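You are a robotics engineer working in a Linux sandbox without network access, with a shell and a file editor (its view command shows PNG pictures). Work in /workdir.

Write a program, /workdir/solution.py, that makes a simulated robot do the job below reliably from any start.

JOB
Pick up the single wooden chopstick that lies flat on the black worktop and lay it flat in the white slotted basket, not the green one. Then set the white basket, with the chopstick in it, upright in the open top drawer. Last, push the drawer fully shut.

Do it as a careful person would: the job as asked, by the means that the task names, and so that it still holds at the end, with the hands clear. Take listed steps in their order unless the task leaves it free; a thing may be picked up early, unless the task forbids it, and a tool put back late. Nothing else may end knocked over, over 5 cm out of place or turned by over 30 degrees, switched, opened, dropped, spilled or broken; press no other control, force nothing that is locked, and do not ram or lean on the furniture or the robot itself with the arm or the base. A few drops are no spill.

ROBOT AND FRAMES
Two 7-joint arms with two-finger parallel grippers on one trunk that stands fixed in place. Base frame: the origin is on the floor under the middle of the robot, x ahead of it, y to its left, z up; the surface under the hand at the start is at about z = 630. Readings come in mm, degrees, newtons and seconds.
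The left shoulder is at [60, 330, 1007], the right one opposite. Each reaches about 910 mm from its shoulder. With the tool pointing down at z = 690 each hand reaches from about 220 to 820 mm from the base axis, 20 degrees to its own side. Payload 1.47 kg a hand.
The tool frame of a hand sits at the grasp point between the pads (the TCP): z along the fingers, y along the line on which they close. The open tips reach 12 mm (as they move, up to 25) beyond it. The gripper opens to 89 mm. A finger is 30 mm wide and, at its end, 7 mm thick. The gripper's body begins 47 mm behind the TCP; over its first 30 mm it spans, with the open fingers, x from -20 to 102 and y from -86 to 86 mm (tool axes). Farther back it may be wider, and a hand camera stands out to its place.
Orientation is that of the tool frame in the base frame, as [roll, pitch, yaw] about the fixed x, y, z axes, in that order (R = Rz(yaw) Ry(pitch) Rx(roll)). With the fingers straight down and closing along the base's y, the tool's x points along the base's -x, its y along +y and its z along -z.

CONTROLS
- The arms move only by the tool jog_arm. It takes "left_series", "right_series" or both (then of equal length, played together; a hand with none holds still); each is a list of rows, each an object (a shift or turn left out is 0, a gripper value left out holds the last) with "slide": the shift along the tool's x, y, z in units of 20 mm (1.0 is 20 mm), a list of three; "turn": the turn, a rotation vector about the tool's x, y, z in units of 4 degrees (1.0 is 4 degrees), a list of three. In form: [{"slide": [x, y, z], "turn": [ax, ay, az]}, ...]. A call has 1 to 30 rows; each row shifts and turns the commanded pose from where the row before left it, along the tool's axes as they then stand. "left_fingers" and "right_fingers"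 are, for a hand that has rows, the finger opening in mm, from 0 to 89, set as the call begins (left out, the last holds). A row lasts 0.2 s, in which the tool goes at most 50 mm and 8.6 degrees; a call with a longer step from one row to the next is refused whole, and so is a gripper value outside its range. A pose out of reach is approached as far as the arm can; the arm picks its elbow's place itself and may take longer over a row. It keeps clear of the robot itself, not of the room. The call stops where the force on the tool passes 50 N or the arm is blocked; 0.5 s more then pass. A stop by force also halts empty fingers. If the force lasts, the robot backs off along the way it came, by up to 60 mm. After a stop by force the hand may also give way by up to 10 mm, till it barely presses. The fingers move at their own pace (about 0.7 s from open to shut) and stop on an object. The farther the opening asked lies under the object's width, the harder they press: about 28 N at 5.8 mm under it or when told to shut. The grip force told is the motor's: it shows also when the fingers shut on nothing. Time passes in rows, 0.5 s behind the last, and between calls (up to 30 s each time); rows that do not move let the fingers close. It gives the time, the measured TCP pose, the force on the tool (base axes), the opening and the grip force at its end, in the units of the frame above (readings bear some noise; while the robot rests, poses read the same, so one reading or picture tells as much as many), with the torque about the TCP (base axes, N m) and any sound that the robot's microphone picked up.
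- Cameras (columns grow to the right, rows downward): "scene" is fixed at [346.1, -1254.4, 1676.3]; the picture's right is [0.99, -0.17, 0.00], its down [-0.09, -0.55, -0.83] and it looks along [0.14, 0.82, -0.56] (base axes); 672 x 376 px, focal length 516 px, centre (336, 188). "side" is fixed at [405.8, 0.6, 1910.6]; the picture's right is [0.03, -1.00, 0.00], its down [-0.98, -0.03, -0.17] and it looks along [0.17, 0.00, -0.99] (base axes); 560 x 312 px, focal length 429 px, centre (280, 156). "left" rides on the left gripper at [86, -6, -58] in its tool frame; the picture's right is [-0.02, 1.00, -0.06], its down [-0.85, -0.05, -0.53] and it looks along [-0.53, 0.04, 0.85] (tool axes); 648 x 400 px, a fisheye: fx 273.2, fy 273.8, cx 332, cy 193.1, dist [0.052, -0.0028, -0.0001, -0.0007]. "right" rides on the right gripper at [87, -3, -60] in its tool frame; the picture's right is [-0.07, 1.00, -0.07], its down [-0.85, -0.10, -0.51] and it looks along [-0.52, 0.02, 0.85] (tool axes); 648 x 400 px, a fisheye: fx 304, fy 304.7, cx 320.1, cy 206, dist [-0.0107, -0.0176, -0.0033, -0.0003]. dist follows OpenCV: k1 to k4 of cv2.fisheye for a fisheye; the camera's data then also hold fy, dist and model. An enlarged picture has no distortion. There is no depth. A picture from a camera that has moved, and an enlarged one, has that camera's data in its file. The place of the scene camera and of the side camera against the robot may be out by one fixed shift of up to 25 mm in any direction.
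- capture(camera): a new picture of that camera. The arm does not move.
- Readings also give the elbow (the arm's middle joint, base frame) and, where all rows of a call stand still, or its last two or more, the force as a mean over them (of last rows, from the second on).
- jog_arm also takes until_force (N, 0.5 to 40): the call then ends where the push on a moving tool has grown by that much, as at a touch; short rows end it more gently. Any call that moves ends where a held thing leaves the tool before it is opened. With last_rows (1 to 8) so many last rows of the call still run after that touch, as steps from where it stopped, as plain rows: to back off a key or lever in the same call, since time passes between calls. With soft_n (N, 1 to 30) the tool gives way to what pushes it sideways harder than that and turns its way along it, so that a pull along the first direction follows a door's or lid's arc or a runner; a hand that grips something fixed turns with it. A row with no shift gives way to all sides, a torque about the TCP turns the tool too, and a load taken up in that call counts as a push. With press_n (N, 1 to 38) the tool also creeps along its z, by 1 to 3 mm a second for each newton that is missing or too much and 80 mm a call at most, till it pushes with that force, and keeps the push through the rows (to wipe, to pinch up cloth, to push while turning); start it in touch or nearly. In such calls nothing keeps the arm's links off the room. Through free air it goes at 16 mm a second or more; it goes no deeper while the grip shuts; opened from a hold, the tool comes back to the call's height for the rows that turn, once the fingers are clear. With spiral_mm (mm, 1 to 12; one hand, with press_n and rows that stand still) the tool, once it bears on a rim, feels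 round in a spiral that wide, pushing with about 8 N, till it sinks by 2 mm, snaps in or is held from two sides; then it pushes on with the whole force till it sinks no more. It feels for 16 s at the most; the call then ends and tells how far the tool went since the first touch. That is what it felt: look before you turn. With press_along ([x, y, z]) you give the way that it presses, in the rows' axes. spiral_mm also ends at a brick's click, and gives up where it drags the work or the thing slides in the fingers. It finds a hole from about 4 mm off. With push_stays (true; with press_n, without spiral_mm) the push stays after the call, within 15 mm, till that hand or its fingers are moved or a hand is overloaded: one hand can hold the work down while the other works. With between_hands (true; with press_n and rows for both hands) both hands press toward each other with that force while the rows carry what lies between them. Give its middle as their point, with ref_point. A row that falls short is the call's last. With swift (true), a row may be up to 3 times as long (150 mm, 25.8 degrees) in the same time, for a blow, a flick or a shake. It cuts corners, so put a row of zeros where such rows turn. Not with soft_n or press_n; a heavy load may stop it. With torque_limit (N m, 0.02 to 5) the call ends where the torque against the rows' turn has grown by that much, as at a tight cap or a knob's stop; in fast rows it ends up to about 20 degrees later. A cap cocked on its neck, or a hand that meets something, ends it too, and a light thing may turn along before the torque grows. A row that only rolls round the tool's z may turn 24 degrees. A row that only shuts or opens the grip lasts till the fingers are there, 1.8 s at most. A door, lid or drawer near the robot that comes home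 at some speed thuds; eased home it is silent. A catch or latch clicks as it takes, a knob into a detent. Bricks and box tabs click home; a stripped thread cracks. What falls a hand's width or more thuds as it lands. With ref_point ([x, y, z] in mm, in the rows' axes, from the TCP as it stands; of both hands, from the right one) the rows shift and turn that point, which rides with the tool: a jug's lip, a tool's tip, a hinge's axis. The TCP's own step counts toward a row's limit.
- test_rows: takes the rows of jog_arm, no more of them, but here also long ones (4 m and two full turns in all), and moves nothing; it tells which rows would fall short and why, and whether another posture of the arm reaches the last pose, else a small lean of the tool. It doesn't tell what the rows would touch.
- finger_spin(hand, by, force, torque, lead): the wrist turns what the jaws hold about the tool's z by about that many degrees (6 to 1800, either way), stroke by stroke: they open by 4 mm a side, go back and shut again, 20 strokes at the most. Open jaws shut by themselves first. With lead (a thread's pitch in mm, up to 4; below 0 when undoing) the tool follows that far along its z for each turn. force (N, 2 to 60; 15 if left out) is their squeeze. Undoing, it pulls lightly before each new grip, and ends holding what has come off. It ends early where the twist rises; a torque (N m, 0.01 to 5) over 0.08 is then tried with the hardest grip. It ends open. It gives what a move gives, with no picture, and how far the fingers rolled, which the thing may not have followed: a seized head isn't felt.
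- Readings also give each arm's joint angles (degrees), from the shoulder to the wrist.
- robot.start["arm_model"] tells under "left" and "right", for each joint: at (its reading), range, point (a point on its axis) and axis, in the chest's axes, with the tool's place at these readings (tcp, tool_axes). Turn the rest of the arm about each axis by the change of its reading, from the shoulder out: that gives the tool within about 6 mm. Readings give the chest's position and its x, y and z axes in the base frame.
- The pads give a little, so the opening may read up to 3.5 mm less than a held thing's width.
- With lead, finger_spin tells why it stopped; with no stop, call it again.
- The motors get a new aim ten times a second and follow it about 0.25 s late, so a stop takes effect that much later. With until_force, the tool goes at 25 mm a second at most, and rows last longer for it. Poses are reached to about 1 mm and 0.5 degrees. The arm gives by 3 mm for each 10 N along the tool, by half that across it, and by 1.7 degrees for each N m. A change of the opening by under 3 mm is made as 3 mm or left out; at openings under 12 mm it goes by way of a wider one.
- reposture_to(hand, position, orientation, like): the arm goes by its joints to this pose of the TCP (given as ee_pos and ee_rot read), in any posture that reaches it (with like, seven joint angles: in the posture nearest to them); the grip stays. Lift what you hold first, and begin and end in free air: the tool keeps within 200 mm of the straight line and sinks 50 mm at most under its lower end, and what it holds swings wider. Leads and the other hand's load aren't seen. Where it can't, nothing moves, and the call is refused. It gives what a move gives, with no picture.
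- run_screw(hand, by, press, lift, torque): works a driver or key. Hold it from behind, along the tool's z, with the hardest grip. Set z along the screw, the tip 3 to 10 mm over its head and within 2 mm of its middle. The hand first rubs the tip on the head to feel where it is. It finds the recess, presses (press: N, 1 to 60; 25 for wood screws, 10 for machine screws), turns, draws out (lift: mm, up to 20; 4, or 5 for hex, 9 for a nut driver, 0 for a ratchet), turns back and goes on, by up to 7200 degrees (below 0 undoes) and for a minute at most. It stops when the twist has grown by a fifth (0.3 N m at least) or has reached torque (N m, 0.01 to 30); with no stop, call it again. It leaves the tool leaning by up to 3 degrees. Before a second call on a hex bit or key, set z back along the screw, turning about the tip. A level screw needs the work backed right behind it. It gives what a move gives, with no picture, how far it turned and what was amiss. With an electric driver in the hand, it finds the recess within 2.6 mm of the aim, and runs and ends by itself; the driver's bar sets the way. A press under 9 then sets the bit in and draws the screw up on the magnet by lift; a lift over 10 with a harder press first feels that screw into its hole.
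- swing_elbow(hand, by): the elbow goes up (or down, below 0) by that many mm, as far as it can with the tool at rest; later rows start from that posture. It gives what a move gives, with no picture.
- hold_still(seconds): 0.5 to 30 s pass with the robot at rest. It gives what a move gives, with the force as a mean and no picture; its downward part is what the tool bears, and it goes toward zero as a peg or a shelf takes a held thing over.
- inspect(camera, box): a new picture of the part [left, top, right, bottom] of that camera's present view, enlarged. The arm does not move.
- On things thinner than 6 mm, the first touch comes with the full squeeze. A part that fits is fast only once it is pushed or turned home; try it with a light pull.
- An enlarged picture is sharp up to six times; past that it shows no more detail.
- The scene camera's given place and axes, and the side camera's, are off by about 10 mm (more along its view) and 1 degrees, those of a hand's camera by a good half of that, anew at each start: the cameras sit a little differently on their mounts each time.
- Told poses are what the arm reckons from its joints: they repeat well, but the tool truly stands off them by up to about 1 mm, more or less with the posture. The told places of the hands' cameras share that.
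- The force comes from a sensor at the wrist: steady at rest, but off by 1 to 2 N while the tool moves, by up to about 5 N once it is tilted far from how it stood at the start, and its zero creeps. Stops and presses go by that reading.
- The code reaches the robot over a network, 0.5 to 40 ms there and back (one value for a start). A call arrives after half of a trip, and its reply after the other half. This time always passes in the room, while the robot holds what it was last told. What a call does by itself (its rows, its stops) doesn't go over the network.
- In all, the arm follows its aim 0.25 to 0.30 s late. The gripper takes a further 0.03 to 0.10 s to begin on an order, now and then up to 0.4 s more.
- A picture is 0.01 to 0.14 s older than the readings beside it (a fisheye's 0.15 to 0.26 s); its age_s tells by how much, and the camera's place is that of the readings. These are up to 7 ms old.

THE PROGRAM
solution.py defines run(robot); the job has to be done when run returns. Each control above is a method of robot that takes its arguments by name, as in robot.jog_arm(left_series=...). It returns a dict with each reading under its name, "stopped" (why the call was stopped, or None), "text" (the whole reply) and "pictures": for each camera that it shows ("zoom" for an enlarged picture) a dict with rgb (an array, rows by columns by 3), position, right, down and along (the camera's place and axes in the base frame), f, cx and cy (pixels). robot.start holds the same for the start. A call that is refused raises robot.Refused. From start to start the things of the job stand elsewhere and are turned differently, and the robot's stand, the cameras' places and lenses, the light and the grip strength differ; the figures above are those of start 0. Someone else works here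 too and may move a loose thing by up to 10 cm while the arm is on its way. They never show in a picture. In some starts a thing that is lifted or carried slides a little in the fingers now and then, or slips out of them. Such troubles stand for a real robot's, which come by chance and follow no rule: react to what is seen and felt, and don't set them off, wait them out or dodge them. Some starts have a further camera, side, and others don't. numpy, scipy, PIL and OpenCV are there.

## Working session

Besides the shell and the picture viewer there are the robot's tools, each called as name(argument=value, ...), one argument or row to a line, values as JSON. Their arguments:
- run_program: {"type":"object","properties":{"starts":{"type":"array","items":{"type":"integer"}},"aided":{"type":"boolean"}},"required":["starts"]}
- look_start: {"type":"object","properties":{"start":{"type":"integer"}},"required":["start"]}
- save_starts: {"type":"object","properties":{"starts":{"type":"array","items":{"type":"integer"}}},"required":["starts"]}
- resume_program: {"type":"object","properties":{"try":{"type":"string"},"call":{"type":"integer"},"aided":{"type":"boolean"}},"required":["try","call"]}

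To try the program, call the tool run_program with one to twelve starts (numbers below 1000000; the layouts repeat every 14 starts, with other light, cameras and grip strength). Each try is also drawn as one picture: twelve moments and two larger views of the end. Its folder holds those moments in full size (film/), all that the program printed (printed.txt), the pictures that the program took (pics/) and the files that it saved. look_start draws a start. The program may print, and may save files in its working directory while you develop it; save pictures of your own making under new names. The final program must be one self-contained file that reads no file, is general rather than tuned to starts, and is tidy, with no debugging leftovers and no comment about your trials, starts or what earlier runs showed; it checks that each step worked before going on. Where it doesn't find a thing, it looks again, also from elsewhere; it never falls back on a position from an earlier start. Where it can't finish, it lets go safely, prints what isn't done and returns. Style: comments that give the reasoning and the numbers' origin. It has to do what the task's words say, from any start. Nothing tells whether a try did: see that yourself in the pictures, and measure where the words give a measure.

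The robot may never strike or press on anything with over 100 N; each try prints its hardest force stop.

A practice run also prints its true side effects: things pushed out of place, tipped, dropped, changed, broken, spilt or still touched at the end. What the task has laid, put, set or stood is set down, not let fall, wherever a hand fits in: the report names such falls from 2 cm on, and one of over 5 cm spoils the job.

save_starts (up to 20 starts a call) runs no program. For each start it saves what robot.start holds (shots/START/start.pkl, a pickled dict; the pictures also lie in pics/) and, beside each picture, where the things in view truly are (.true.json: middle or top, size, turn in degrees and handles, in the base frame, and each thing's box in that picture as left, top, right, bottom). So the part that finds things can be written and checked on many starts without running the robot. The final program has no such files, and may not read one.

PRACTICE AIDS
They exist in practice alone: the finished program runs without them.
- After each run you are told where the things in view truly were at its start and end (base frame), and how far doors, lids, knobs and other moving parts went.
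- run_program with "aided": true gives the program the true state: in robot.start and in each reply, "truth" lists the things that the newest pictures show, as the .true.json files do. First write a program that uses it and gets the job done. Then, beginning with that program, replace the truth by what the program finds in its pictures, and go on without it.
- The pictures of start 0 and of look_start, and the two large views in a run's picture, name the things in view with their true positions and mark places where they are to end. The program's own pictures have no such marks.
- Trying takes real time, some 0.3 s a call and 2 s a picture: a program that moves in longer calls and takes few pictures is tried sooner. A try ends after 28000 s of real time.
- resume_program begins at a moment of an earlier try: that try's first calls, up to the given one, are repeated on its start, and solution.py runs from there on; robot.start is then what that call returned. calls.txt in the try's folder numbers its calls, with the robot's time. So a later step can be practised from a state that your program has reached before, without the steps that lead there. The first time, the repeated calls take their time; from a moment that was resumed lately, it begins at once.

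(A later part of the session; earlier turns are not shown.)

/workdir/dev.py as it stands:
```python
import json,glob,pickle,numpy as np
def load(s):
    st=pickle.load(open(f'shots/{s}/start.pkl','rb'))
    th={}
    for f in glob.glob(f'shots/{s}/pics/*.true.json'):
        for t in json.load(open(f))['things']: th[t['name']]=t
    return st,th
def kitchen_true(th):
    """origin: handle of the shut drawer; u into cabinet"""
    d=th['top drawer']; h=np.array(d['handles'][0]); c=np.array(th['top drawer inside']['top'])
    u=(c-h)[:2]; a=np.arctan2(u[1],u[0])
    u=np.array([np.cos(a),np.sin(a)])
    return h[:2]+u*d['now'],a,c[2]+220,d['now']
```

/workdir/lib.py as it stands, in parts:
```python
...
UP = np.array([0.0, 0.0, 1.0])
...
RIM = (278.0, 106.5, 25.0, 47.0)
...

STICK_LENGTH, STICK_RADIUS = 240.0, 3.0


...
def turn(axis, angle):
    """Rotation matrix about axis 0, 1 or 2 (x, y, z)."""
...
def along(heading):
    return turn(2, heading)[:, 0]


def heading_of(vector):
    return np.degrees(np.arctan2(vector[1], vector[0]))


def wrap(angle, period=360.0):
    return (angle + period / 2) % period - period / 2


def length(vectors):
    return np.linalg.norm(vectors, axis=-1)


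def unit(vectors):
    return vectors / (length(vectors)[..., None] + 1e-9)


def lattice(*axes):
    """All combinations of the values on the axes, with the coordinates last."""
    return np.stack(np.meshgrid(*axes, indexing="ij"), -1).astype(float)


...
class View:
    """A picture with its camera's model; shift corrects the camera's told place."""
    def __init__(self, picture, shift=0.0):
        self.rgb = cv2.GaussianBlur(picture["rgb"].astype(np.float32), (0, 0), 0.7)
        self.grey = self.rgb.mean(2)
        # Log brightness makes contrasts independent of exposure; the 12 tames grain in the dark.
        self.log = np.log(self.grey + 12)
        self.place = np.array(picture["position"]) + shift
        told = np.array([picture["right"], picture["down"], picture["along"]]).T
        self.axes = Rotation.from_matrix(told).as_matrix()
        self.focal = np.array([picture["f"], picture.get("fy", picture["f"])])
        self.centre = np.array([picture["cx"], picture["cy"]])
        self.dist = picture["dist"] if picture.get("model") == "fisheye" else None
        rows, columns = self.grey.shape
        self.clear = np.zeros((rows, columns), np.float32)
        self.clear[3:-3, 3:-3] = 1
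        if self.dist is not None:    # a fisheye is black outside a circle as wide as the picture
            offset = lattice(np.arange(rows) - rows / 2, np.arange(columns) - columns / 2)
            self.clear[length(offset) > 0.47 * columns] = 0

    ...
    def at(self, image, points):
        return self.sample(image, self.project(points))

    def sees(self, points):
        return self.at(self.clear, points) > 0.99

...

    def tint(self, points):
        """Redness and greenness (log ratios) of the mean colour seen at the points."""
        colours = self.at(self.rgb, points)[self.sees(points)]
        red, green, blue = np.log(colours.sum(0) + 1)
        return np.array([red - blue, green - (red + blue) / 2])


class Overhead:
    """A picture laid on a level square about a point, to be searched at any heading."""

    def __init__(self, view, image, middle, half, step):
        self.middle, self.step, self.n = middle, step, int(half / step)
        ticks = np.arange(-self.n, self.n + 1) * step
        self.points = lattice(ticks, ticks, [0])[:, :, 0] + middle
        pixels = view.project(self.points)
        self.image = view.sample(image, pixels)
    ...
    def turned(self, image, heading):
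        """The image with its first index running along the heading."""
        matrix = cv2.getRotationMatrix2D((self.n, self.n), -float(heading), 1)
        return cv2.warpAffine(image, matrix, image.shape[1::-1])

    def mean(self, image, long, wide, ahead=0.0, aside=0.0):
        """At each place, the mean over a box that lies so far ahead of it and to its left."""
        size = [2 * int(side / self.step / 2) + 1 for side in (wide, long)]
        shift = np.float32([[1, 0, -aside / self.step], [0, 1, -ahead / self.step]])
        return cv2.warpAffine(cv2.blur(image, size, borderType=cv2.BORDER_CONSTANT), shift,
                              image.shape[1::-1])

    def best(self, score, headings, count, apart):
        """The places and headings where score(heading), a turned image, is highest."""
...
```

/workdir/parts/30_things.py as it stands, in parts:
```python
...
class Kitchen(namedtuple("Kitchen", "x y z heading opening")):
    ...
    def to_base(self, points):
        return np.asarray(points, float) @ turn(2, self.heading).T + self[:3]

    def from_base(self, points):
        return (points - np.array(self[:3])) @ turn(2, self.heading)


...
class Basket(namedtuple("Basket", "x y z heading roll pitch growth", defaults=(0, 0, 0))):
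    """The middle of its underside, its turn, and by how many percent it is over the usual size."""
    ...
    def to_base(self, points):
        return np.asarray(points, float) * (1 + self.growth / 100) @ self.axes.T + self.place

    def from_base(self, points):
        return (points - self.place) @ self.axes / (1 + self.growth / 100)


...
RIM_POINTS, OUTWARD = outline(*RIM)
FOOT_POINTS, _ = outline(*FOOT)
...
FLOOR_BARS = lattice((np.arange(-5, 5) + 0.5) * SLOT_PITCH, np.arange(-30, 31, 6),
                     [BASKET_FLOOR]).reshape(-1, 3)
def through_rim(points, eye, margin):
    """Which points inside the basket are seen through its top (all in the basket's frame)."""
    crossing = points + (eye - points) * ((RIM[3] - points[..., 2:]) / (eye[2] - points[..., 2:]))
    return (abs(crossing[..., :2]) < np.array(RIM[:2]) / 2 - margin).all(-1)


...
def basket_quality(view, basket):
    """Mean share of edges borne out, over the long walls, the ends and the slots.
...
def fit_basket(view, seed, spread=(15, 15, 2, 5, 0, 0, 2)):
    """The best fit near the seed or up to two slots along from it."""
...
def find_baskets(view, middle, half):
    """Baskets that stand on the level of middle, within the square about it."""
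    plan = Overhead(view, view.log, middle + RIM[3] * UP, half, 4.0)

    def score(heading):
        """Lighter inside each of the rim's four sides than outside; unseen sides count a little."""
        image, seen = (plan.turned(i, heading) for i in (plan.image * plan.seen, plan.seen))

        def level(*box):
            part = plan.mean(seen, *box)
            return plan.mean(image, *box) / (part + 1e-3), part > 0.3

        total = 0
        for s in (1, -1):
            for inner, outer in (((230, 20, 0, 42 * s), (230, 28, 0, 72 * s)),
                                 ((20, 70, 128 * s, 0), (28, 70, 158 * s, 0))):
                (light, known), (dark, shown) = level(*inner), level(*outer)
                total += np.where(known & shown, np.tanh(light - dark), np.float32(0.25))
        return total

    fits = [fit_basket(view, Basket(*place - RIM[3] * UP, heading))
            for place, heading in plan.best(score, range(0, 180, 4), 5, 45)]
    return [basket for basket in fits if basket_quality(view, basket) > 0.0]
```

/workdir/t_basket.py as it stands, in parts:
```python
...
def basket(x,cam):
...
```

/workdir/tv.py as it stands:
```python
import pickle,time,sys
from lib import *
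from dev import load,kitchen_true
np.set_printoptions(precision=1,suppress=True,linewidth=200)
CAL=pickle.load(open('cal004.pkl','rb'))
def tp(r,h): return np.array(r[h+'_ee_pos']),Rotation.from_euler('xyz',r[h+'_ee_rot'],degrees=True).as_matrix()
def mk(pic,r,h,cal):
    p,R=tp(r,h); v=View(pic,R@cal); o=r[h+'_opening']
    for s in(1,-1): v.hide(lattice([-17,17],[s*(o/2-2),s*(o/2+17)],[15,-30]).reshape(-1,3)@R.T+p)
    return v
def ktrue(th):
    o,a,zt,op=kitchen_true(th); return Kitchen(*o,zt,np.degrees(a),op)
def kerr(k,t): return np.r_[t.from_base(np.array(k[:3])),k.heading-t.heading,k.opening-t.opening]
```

View /workdir/viz/a.png

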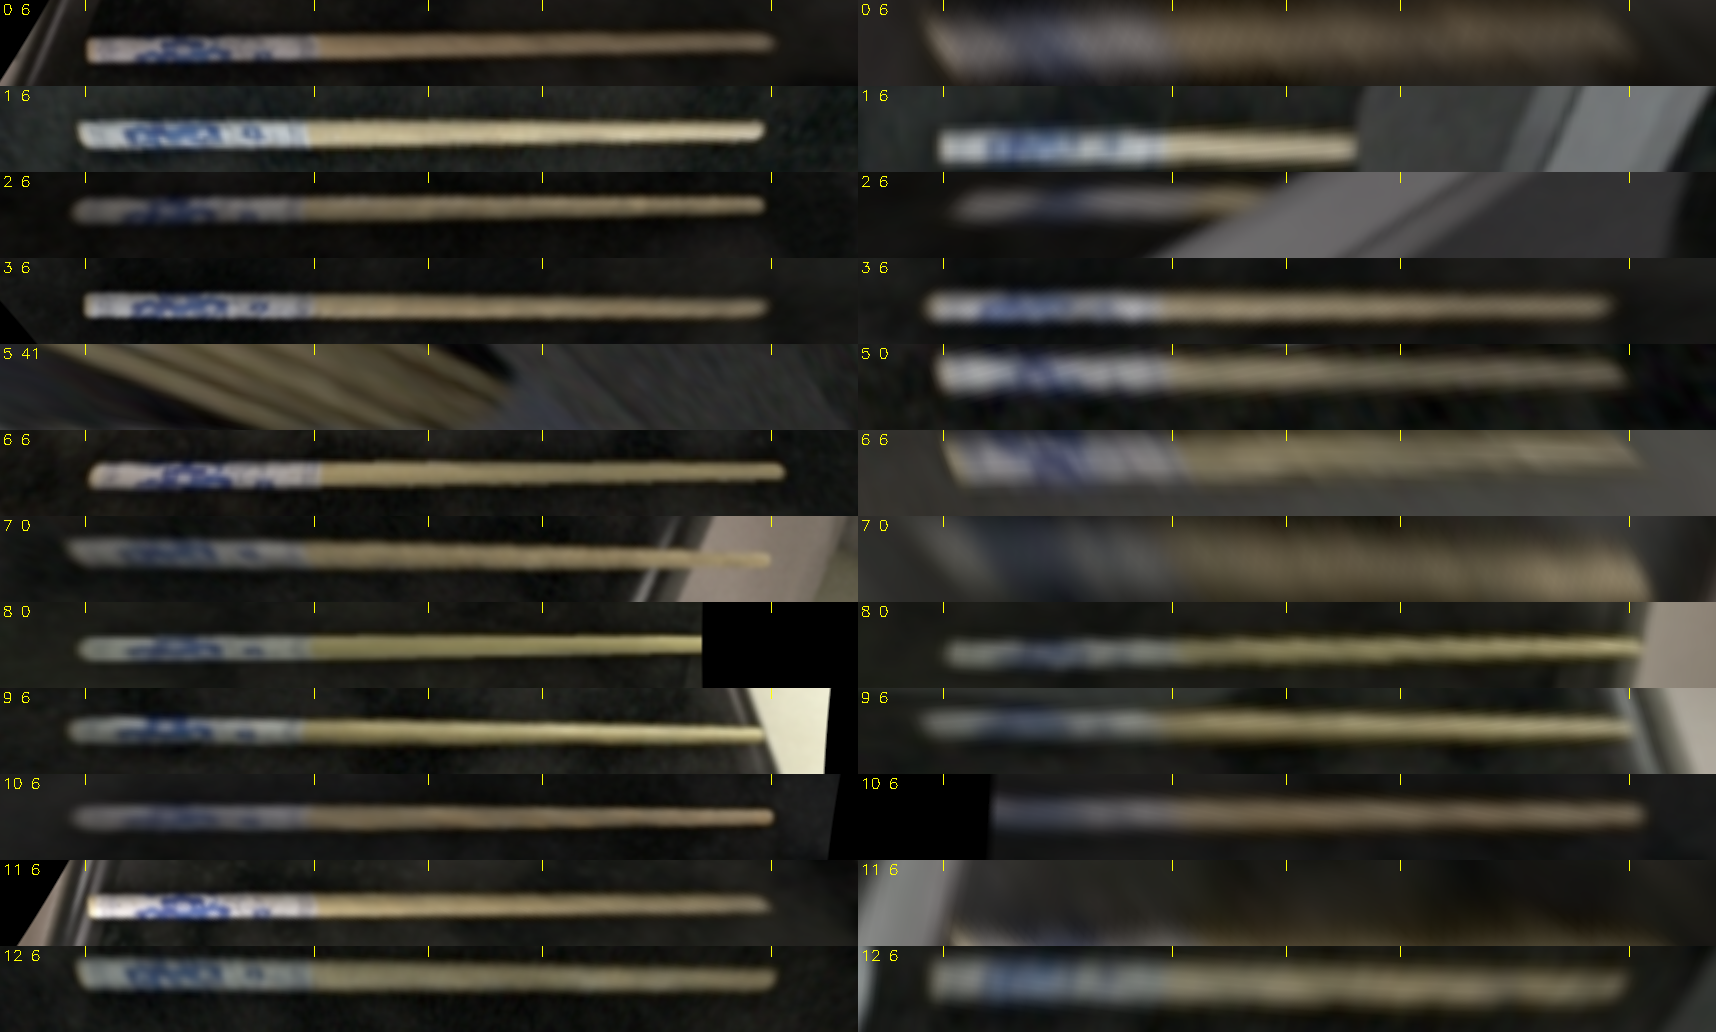

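```bash
cd /workdir; python - <<'E'
p='parts/30_things.py'; s=open(p).read()
s=s[:s.index("    fits = [fit_basket(view, Basket(*place - RIM[3]")]
s+='''    fits = [fit_basket(view, Basket(*place - RIM[3] * UP, heading))
            for place, heading in plan.best(score, range(0, 180, 4), 5, 80)]
    return [basket for basket in fits if basket_quality(view, basket) > BASKET_FOUND]


def greenness(view, basket):
    """Of its floor, against the black worktop round it, which takes the colour cast out."""
    around = np.vstack([FOOT_POINTS + gap * OUTWARD for gap in range(25, 70, 5)])
    around = basket.to_base(around)
    light = np.where(view.sees(around), view.at(view.grey, around), np.inf)
    darker_half = around[light <= np.median(light[np.isfinite(light)])]
    bars = FLOOR_BARS[through_rim(FLOOR_BARS, basket.from_base(view.place), 0)]
    return view.greenness(basket.to_base(bars)) - view.greenness(darker_half)


def find_white_basket(view, middle, half):
    """The green basket has the same shape; it is about 0.18 greener."""
    white = [b for b in find_baskets(view, middle, half) if greenness(view, b) < 0.09]
    return max(white, key=lambda basket: basket_quality(view, basket), default=None)


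# ---------------------------------------------------------------------------- the chopstick

# Its middle, the heading toward its tip, and how much of it the picture bears out (0 to 1).
Stick = namedtuple("Stick", "place heading quality")


def strip(view, image, place, way, half):
    """The image beside a line: a row for each mm along it, a column for each mm across (+-18)."""
    local = lattice(np.arange(-half, half + 1), np.arange(-18, 19))
    points = place + local @ np.array([way, unit(np.cross(UP, way))])
    return view.at(image, points), view.sees(points[:, 15:22]).all(1)


def ridge(values, column=18):
    """By how much a strip's middle stands out over its flanks, 9 mm to either side."""
    left, middle, right = (values[:, column + i - 1:column + i + 2].mean(1) for i in (-8, 0, 8))
    return middle - (left + right) / 2


def centre_line(view, place, way, half):
    """Moves a line onto the tan streak next to it."""
    for _ in range(3):
        values, seen = strip(view, view.redness, place, way, half)
        values = cv2.blur(values, (1, 9))
        columns = np.arange(9, 28)
        ridges = np.array([ridge(values, column) for column in columns]).T
        peak = ridges.max(1)
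        weights = np.maximum(ridges - 0.5 * peak[:, None], 0)
        offsets = weights @ (columns - 18) / (weights.sum(1) + 1e-9)
        s, fit = np.arange(-half, half + 1), np.zeros(2)
        good = seen & (peak > TAN / 2)
        if good.sum() < 20:
            break
        for tolerance in (6, 3, 1.5, 1):
            misses = (offsets - np.polyval(fit, s))[good] / tolerance
            fit = np.polyfit(s[good], offsets[good], 1, w=1 / (1 + misses ** 2))
        beside = unit(np.cross(UP, way))
        place, way = place + fit[1] * beside, unit(way + fit[0] * beside)
    return place, way


def stick_evidence(view, place, way, half):
    """For each mm along a line: bare wood there, or the sleeve (+1 yes, -1 no, 0 unseen)."""
    redness, seen = strip(view, view.redness, place, way, half)
    red, light = ridge(redness), ridge(strip(view, view.log, place, way, half)[0])
    tan = red[seen & (red > TAN / 2)]
    level = max(np.median(tan), TAN) if len(tan) else TAN
    wood = np.clip(4 * red / level - 2, -1, 1)    # changes sign half way up the step
    sleeve = np.minimum(-wood, np.clip(np.maximum(light / 0.25, -red / 0.08) - 1, -1, 1))
    return wood * seen, sleeve * seen


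def stick_match(wood, sleeve):
    """For each place of the middle, how well a chopstick pointing up the line explains it."""
    s = np.arange(-STICK_LENGTH / 2 - 10, STICK_LENGTH / 2 + 11)
    bare, covered = (s > SLEEVE_END) & (s <= s[-1] - 10), (s <= SLEEVE_END) & (s >= s[0] + 10)
    return (np.correlate(wood, bare - 0.5 * ~bare, "same")
            + np.correlate(sleeve, 0.5 * covered - 0.25 * (s < s[0] + 10), "same"))


def fit_stick(view, place, heading):
    """The chopstick whose bare part has its middle about at the place."""
    place, way = centre_line(view, place, along(heading), 70)
    wood, sleeve = stick_evidence(view, place, way, 260)
    options = []
    for sign in (1, -1):
        match = stick_match(wood[::sign], sleeve[::sign])
        middle = np.flatnonzero(match > match.max() - 0.5).mean()
        # A perfect match comes to 160 for the wood and 80 for the sleeve.
        options.append(Stick(place + sign * way * (middle - 260), heading_of(sign * way),
                             match.max() / STICK_LENGTH))
    return max(options, key=lambda stick: stick.quality)


def find_sticks(view, middle, half):
    """Chopsticks that lie on the level of middle, within the square about it; the best first."""
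    plan = Overhead(view, view.redness, middle + STICK_RADIUS * UP, half, 2.0)

    def score(heading):
        image, seen = (plan.turned(i, heading) for i in (plan.image, plan.seen))
        line, left, right = (plan.mean(image, 14, 2, 0, aside) for aside in (0, 9, -9))
        return plan.mean(np.clip(line - np.maximum(left, right), -0.1, TAN) * seen, 150, 2)

    sticks = [fit_stick(view, *seed) for seed in plan.best(score, np.arange(0, 180, 2.5), 4, 50)]
    return sorted((s for s in sticks if s.quality > STICK_FOUND), key=lambda s: -s.quality)


'''
open(p,'w').write(s)
p='parts/20_view.py'; s=open(p).read()
s=s.replace('''        self.log = np.log(self.grey + 12)
''','''        self.log = np.log(self.grey + 12)
        self.redness = np.log((self.rgb[..., 0] + 12) / (self.rgb[..., 2] + 12))
''')
old=s[s.index("    def tint"):s.index("class Overhead")]
s=s.replace(old,'''    def greenness(self, points):
        """Green against red and blue (a log ratio) in the mean colour seen at the points."""
        red, green, blue = np.log(self.at(self.rgb, points)[self.sees(points)].sum(0) + 1)
        return green - (red + blue) / 2


''')
open(p,'w').write(s)
p='parts/10_head.py'; s=open(p).read()
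s=s.replace('''STICK_LENGTH, STICK_RADIUS = 240.0, 3.0
''','''BASKET_FOUND = 0.62        # see basket_quality

# The chopstick is bare tan wood but for a white and blue sleeve on its thick end.
STICK_LENGTH, STICK_RADIUS = 240.0, 3.5
SLEEVE_END = -40.0         # from the middle, toward the tip
TAN = 0.25                 # the wood is at least this much redder (log of red over blue) than grey
STICK_FOUND = 0.1
''')
open(p,'w').write(s)
E
cat parts/[123]*.py > lib.py; cat > t3.py <<'E'
from tv import *
import glob
for d in sorted(glob.glob('runs/004_*'),key=lambda d:int(d.split('start')[1])):
    s=int(d.split('start')[1]); st,th=load(s); T=ktrue(th); S=pickle.load(open(d+'/probe.pkl','rb')); c=th['chopstick']
    for k in ('survey','chop0','chop1','slot0','slot1'):
        v=mk(S[k]['pic'],S[k]['r'],'left',CAL[s,'left'])
        t=time.time(); F=find_sticks(v,T.to_base([150,500,0]),450); t=time.time()-t
        print(s,k,round(t,1),'vis%.1f'%v.sees(np.array(c['centre'])+np.arange(-120,121,10)[:,None]*along(c['yaw'])).mean(),end=' ')
        for f in F[:3]:
            e=(f.place-c['centre'])@turn(2,c['yaw'])
            print('q%.2f'%f.quality,np.r_[e[:2],wrap(f.heading-c['yaw'])] if length(e)<100 else T.from_base(f.place)[:2].round(),end=' | ')
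        print('g',[round(float(greenness(v,b)),2) for b in find_baskets(v,T.to_base([150,450,0]),450)])
E
python t3.py
```

```text
0 survey 0.4 vis1.0 q0.11 [-118.  657.] | q0.11 [-118.  657.] | g [-0.08]
0 chop0 0.3 vis1.0 q1.00 [ 1.   0.4 -0.6] | q1.00 [ 1.   0.6 -1. ] | q1.00 [ 0.5  0.3 -0.7] | g [-0.07]
0 chop1 0.3 vis1.0 q1.03 [ 0.7  1.  -1. ] | q1.03 [ 0.7  1.  -0.9] | q1.03 [ 0.7  1.  -0.9] | g []
0 slot0 0.3 vis0.7 q0.28 [-89.1   6.3 175.8] | g [-0.05]
0 slot1 0.3 vis0.5 q0.44 [  4. 616.] | q0.43 [  4. 625.] | q0.38 [  5. 628.] | g [-0.06]
1 survey 0.4 vis0.5 q0.39 [-245.  197.] | q0.27 [-245.  117.] | g [-0.08, 0.07]
1 chop0 0.4 vis1.0 q1.03 [-1.7  1.9 -1.6] | q1.02 [-1.7  1.7 -1.2] | q1.02 [-1.7  1.6 -1. ] | g [-0.11]
1 chop1 0.4 vis1.0 q1.01 [-2.3 -3.2 -0.1] | q1.00 [-2.3 -0.9 -1.2] | q0.99 [-1.9 -0.8 -1.5] | g []
1 slot0 0.4 vis0.9 q0.26 [46.6 -0.4 -0.4] | q0.13 [ 20. 448.] | q0.12 [ 19. 447.] | g [-0.11]
1 slot1 0.4 vis0.4 q0.46 [ 12. 519.] | q0.46 [ 12. 519.] | q0.15 [-2.3  0.3 -2. ] | g [-0.13]
2 survey 0.4 vis0.0 g [-0.08]
2 chop0 0.4 vis1.0 q1.03 [-3.2 -2.4 -1. ] | q1.03 [-2.7 -2.9 -0.4] | q1.03 [-2.7 -2.4 -0.9] | g [0.08]
2 chop1 0.4 vis1.0 q1.04 [ 0.3 -0.7 -0.9] | q1.03 [ 0.3 -0.8 -0.8] | q1.03 [ 0.3 -1.2 -0.5] | g []
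2 slot0 0.4 vis1.0 q1.00 [ 0.8 -1.   0.4] | q1.00 [ 0.8 -1.   0.5] | q1.00 [ 0.3 -1.3  0.8] | g [-0.09]
2 slot1 0.4 vis0.0 g [-0.1, 0.07]
3 survey 0.3 vis1.0 q0.90 [-3.4  2.1  0.8] | q0.86 [-3.9  4.1 -0.9] | q0.68 [-3.9  1.7  2.8] | g [-0.11]
3 chop0 0.3 vis1.0 q1.02 [-0.4  2.3  0.6] | q1.02 [-0.4  2.4  0.6] | q1.02 [-0.4  2.3  0.7] | g [0.06, -0.09]
3 chop1 0.4 vis0.9 q0.96 [-1.4  1.3 -0.6] | q0.95 [-1.4  0.4 -0.1] | q0.95 [-1.4  0.3 -0. ] | g [0.07]
3 slot0 0.4 vis0.5 q0.14 [  88.1   -1.  -180. ] | q0.13 [ 84.6  -0.9 179.8] | q0.12 [41.6 -1.3  0.5] | g [-0.1]
3 slot1 0.3 vis0.6 q0.22 [49.1 -5.3 -1.7] | q0.22 [50.6 -4.9 -1.2] | g [-0.09]
5 survey 0.4 vis1.0 q0.30 [ 0.  -7.4  1. ] | q0.17 [193. 559.] | g [-0.12]
5 chop0 0.4 vis1.0 q1.03 [0.6 0.  0.7] | q1.03 [0.6 0.5 0.3] | q1.03 [0.6 0.1 0.6] | g [0.04, -0.16]
5 chop1 0.3 vis1.0 q1.02 [-1.4 -0.3  0.3] | q1.02 [-1.5 -0.5  0.4] | q1.02 [-1.5 -0.5  0.7] | g [0.02, -0.18]
5 slot0 0.3 vis0.9 q0.85 [-1.4 -1.1  0.7] | q0.84 [-1.5 -1.3  0.9] | q0.79 [-1.5 -1.4  2.3] | g [-0.16, -0.01]
5 slot1 0.3 vis0.8 q0.64 [ 0.5 -4.4  0. ] | q0.64 [-0.5 -3.9 -0.7] | q0.61 [ 4.5 -5.6  1.1] | g [-0.15]
6 survey 0.3 vis1.0 q0.46 [264. 899.] | q0.27 [328. 889.] | q0.24 [328. 889.] | g []
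6 chop0 0.3 vis1.0 q1.02 [ 1.7  0.9 -0.9] | q1.01 [ 2.2  0.6 -0.7] | q1.01 [ 2.2  0.6 -0.4] | g [0.03]
6 chop1 0.4 vis1.0 q1.03 [-0.8 -0.4 -0.4] | q1.03 [-0.8 -0.1 -0.6] | q1.03 [-0.8 -0.2 -0.6] | g []
6 slot0 0.3 vis0.0 q0.18 [13. 54.] | q0.18 [13. 54.] | q0.16 [ 13. 144.] | g [-0.12]
6 slot1 0.3 vis0.3 q0.37 [ 87.2   1.8 179.8] | q0.36 [ 88.2   1.6 178.5] | q0.36 [ 88.7   1.8 177.7] | g [-0.12]
7 survey 0.4 vis1.0 q0.30 [-144.  654.] | q0.26 [-141.  655.] | q0.24 [-141.  655.] | g [-0.06]
7 chop0 0.4 vis1.0 q0.99 [-4.2 -1.7  1.1] | q0.99 [-4.2 -1.6  1.1] | q0.99 [-3.7 -1.5  0.9] | g []
7 chop1 0.3 vis1.0 q0.88 [-1.2 -2.9  1.7] | q0.85 [-1.2 -2.5  1.3] | q0.84 [-1.2 -2.3  1.1] | g []
7 slot0 0.3 vis0.5 q0.19 [  7. 539.] | g [-0.08]
7 slot1 0.3 vis0.5 q0.49 [  9. 611.] | q0.42 [  8. 629.] | q0.29 [  6. 672.] | g [-0.12]
8 survey 0.4 vis1.0 q1.03 [2.2 1.3 0.1] | q1.03 [ 2.2  1.6 -0.3] | q1.03 [ 2.7  2.2 -0.9] | g [-0.1]
8 chop0 0.4 vis0.9 q0.92 [-2.3  0.  -0.4] | q0.92 [-1.8 -0.3  0.1] | q0.92 [-1.8 -0.5  0.2] | g [-0.09]
8 chop1 0.4 vis1.0 q1.01 [-1.8  0.8  0.1] | q1.00 [-1.8  1.4 -0.4] | q0.98 [-1.8  1.4 -0.7] | g [0.04]
8 slot0 0.4 vis0.3 g [-0.06]
8 slot1 0.4 vis0.5 q0.32 [77.4  6.3  0.7] | q0.29 [-13.5   9.5 175.5] | q0.20 [ 2.4  7.4 -1.3] | g [-0.04]
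9 survey 0.4 vis0.6 q0.57 [ 81.1   1.  179.9] | q0.57 [ 81.1   0.9 179.8] | q0.57 [  81.1    0.8 -179.7] | g [-0.09]
9 chop0 0.4 vis1.0 q1.03 [-4.1  0.8  0.7] | q1.03 [-3.9  0.8  0.7] | q1.03 [-3.9  1.   0.5] | g [-0.08]
9 chop1 0.4 vis1.0 q1.02 [-3.9 -0.3  0.9] | q1.01 [-3.9 -0.2  0.8] | q1.01 [-3.9 -0.2  0.8] | g []
9 slot0 0.4 vis1.0 q1.01 [1.5 6.2 1.5] | q0.75 [2.  7.3 0.4] | q0.21 [ 28. 161.] | g [-0.11, 0.06]
9 slot1 0.4 vis0.4 q0.40 [  79.5    5.4 -178.5] | q0.40 [  78.     5.3 -178.2] | q0.15 [ 83.6   6.9 175.3] | g [-0.1]
10 survey 0.4 vis0.9 q0.89 [ 7.7  1.2 -0.6] | q0.89 [ 7.7  0.8 -0.7] | q0.85 [ 7.7 -0.7  0.7] | g [-0.06]
10 chop0 0.4 vis1.0 q1.03 [-2.3  0.8 -0.3] | q1.03 [-2.3  0.5 -0.1] | q1.03 [-2.3  0.6 -0. ] | g [0.09]
10 chop1 0.4 vis1.0 q1.03 [-3.3 -1.7 -0.1] | q1.03 [-3.3 -1.7  0. ] | q1.03 [-3.3 -1.8  0.1] | g [0.09]
10 slot0 0.4 vis1.0 q1.03 [-4.3 -0.8 -0.1] | q1.03 [-4.3 -1.1 -0. ] | q1.03 [-4.3 -1.   0.1] | g [0.1]
10 slot1 0.4 vis0.7 q0.14 [246.  63.] | q0.14 [246.  63.] | g [-0.08]
11 survey 0.4 vis1.0 g [-0.06]
11 chop0 0.4 vis1.0 q1.00 [ 0.6  1.2 -0.6] | q1.00 [ 0.6  1.1 -0.6] | g []
11 chop1 0.4 vis1.0 q1.03 [-1.5  2.5 -0.7] | q1.03 [-1.5  2.4 -0.6] | q1.03 [-1.4  2.3 -0.2] | g []
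11 slot0 0.4 vis1.0 q1.03 [-1.5  2.3 -0.7] | q1.03 [-1.5  2.3 -0.7] | q1.02 [-1.4  2.1 -0.2] | g []
11 slot1 0.4 vis0.0 q0.26 [ 17. 459.] | q0.14 [-29. 382.] | g [-0.1]
12 survey 0.3 vis1.0 q0.24 [ 18. 166.] | q0.23 [ 17. 167.] | q0.23 [ 18. 162.] | g [-0.11]
12 chop0 0.3 vis1.0 q1.02 [-1.5 -5.5  0.2] | q1.01 [-1.  -5.7  0.9] | q1.01 [-1.5 -6.   1. ] | g [-0.09, 0.07]
12 chop1 0.3 vis0.9 q0.95 [ 0.4 -2.8  0.3] | q0.95 [ 0.5 -2.7 -0. ] | q0.95 [ 0.5 -2.8  0. ] | g [0.07]
12 slot0 0.3 vis0.6 q0.30 [34.3  3.4  4.1] | q0.18 [ 19. 117.] | q0.16 [ 19. 124.] | g [-0.1]
12 slot1 0.3 vis0.0 g [-0.06]
```

```bash
cd /workdir; cat > t4.py <<'E'
from tv import *
import glob
np.set_printoptions(precision=2)
A=[]
for d in sorted(glob.glob('runs/004_*'),key=lambda d:int(d.split('start')[1])):
    s=int(d.split('start')[1]); st,th=load(s); T=ktrue(th); S=pickle.load(open(d+'/probe.pkl','rb'))
    for k in ('survey','chop0','chop1','slot0','slot1'):
        v=mk(S[k]['pic'],S[k]['r'],'left',CAL[s,'left']); p,R=tp(S[k]['r'],'left')
        v2=View(S[k]['pic'],R@CAL[s,'left'])
        fin=v2.greenness(lattice(np.arange(-10,11,2),[-44.5,44.5],np.arange(-15,8,2)).reshape(-1,3)@R.T+p)
        m=np.log(v2.rgb[v2.clear>0].mean(0)); gw=m[1]-(m[0]+m[2])/2
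        for b in find_baskets(v,T.to_base([150,450,0]),450):
            g=v.greenness(b.to_base(FLOOR_BARS)); A.append([s,T.from_base(b.place)[0]>300,g,greenness(v,b),g-fin,g-gw])
A=np.array(A)
for j,n in enumerate(['abs','top','finger','grey']):
    w=A[A[:,1]==0,2+j];g=A[A[:,1]==1,2+j]; print(n,'white %.3f %.3f sd %.3f'%(w.min(),w.max(),w.std()),'green %.3f %.3f'%(g.min(),g.max()))
E
python t4.py
```

```text
abs white -0.075 0.049 sd 0.038 green 0.118 0.230
top white -0.180 -0.037 sd 0.030 green -0.007 0.105
finger white -0.087 -0.014 sd 0.015 green 0.100 0.181
grey white -0.095 -0.020 sd 0.016 green 0.086 0.140
```

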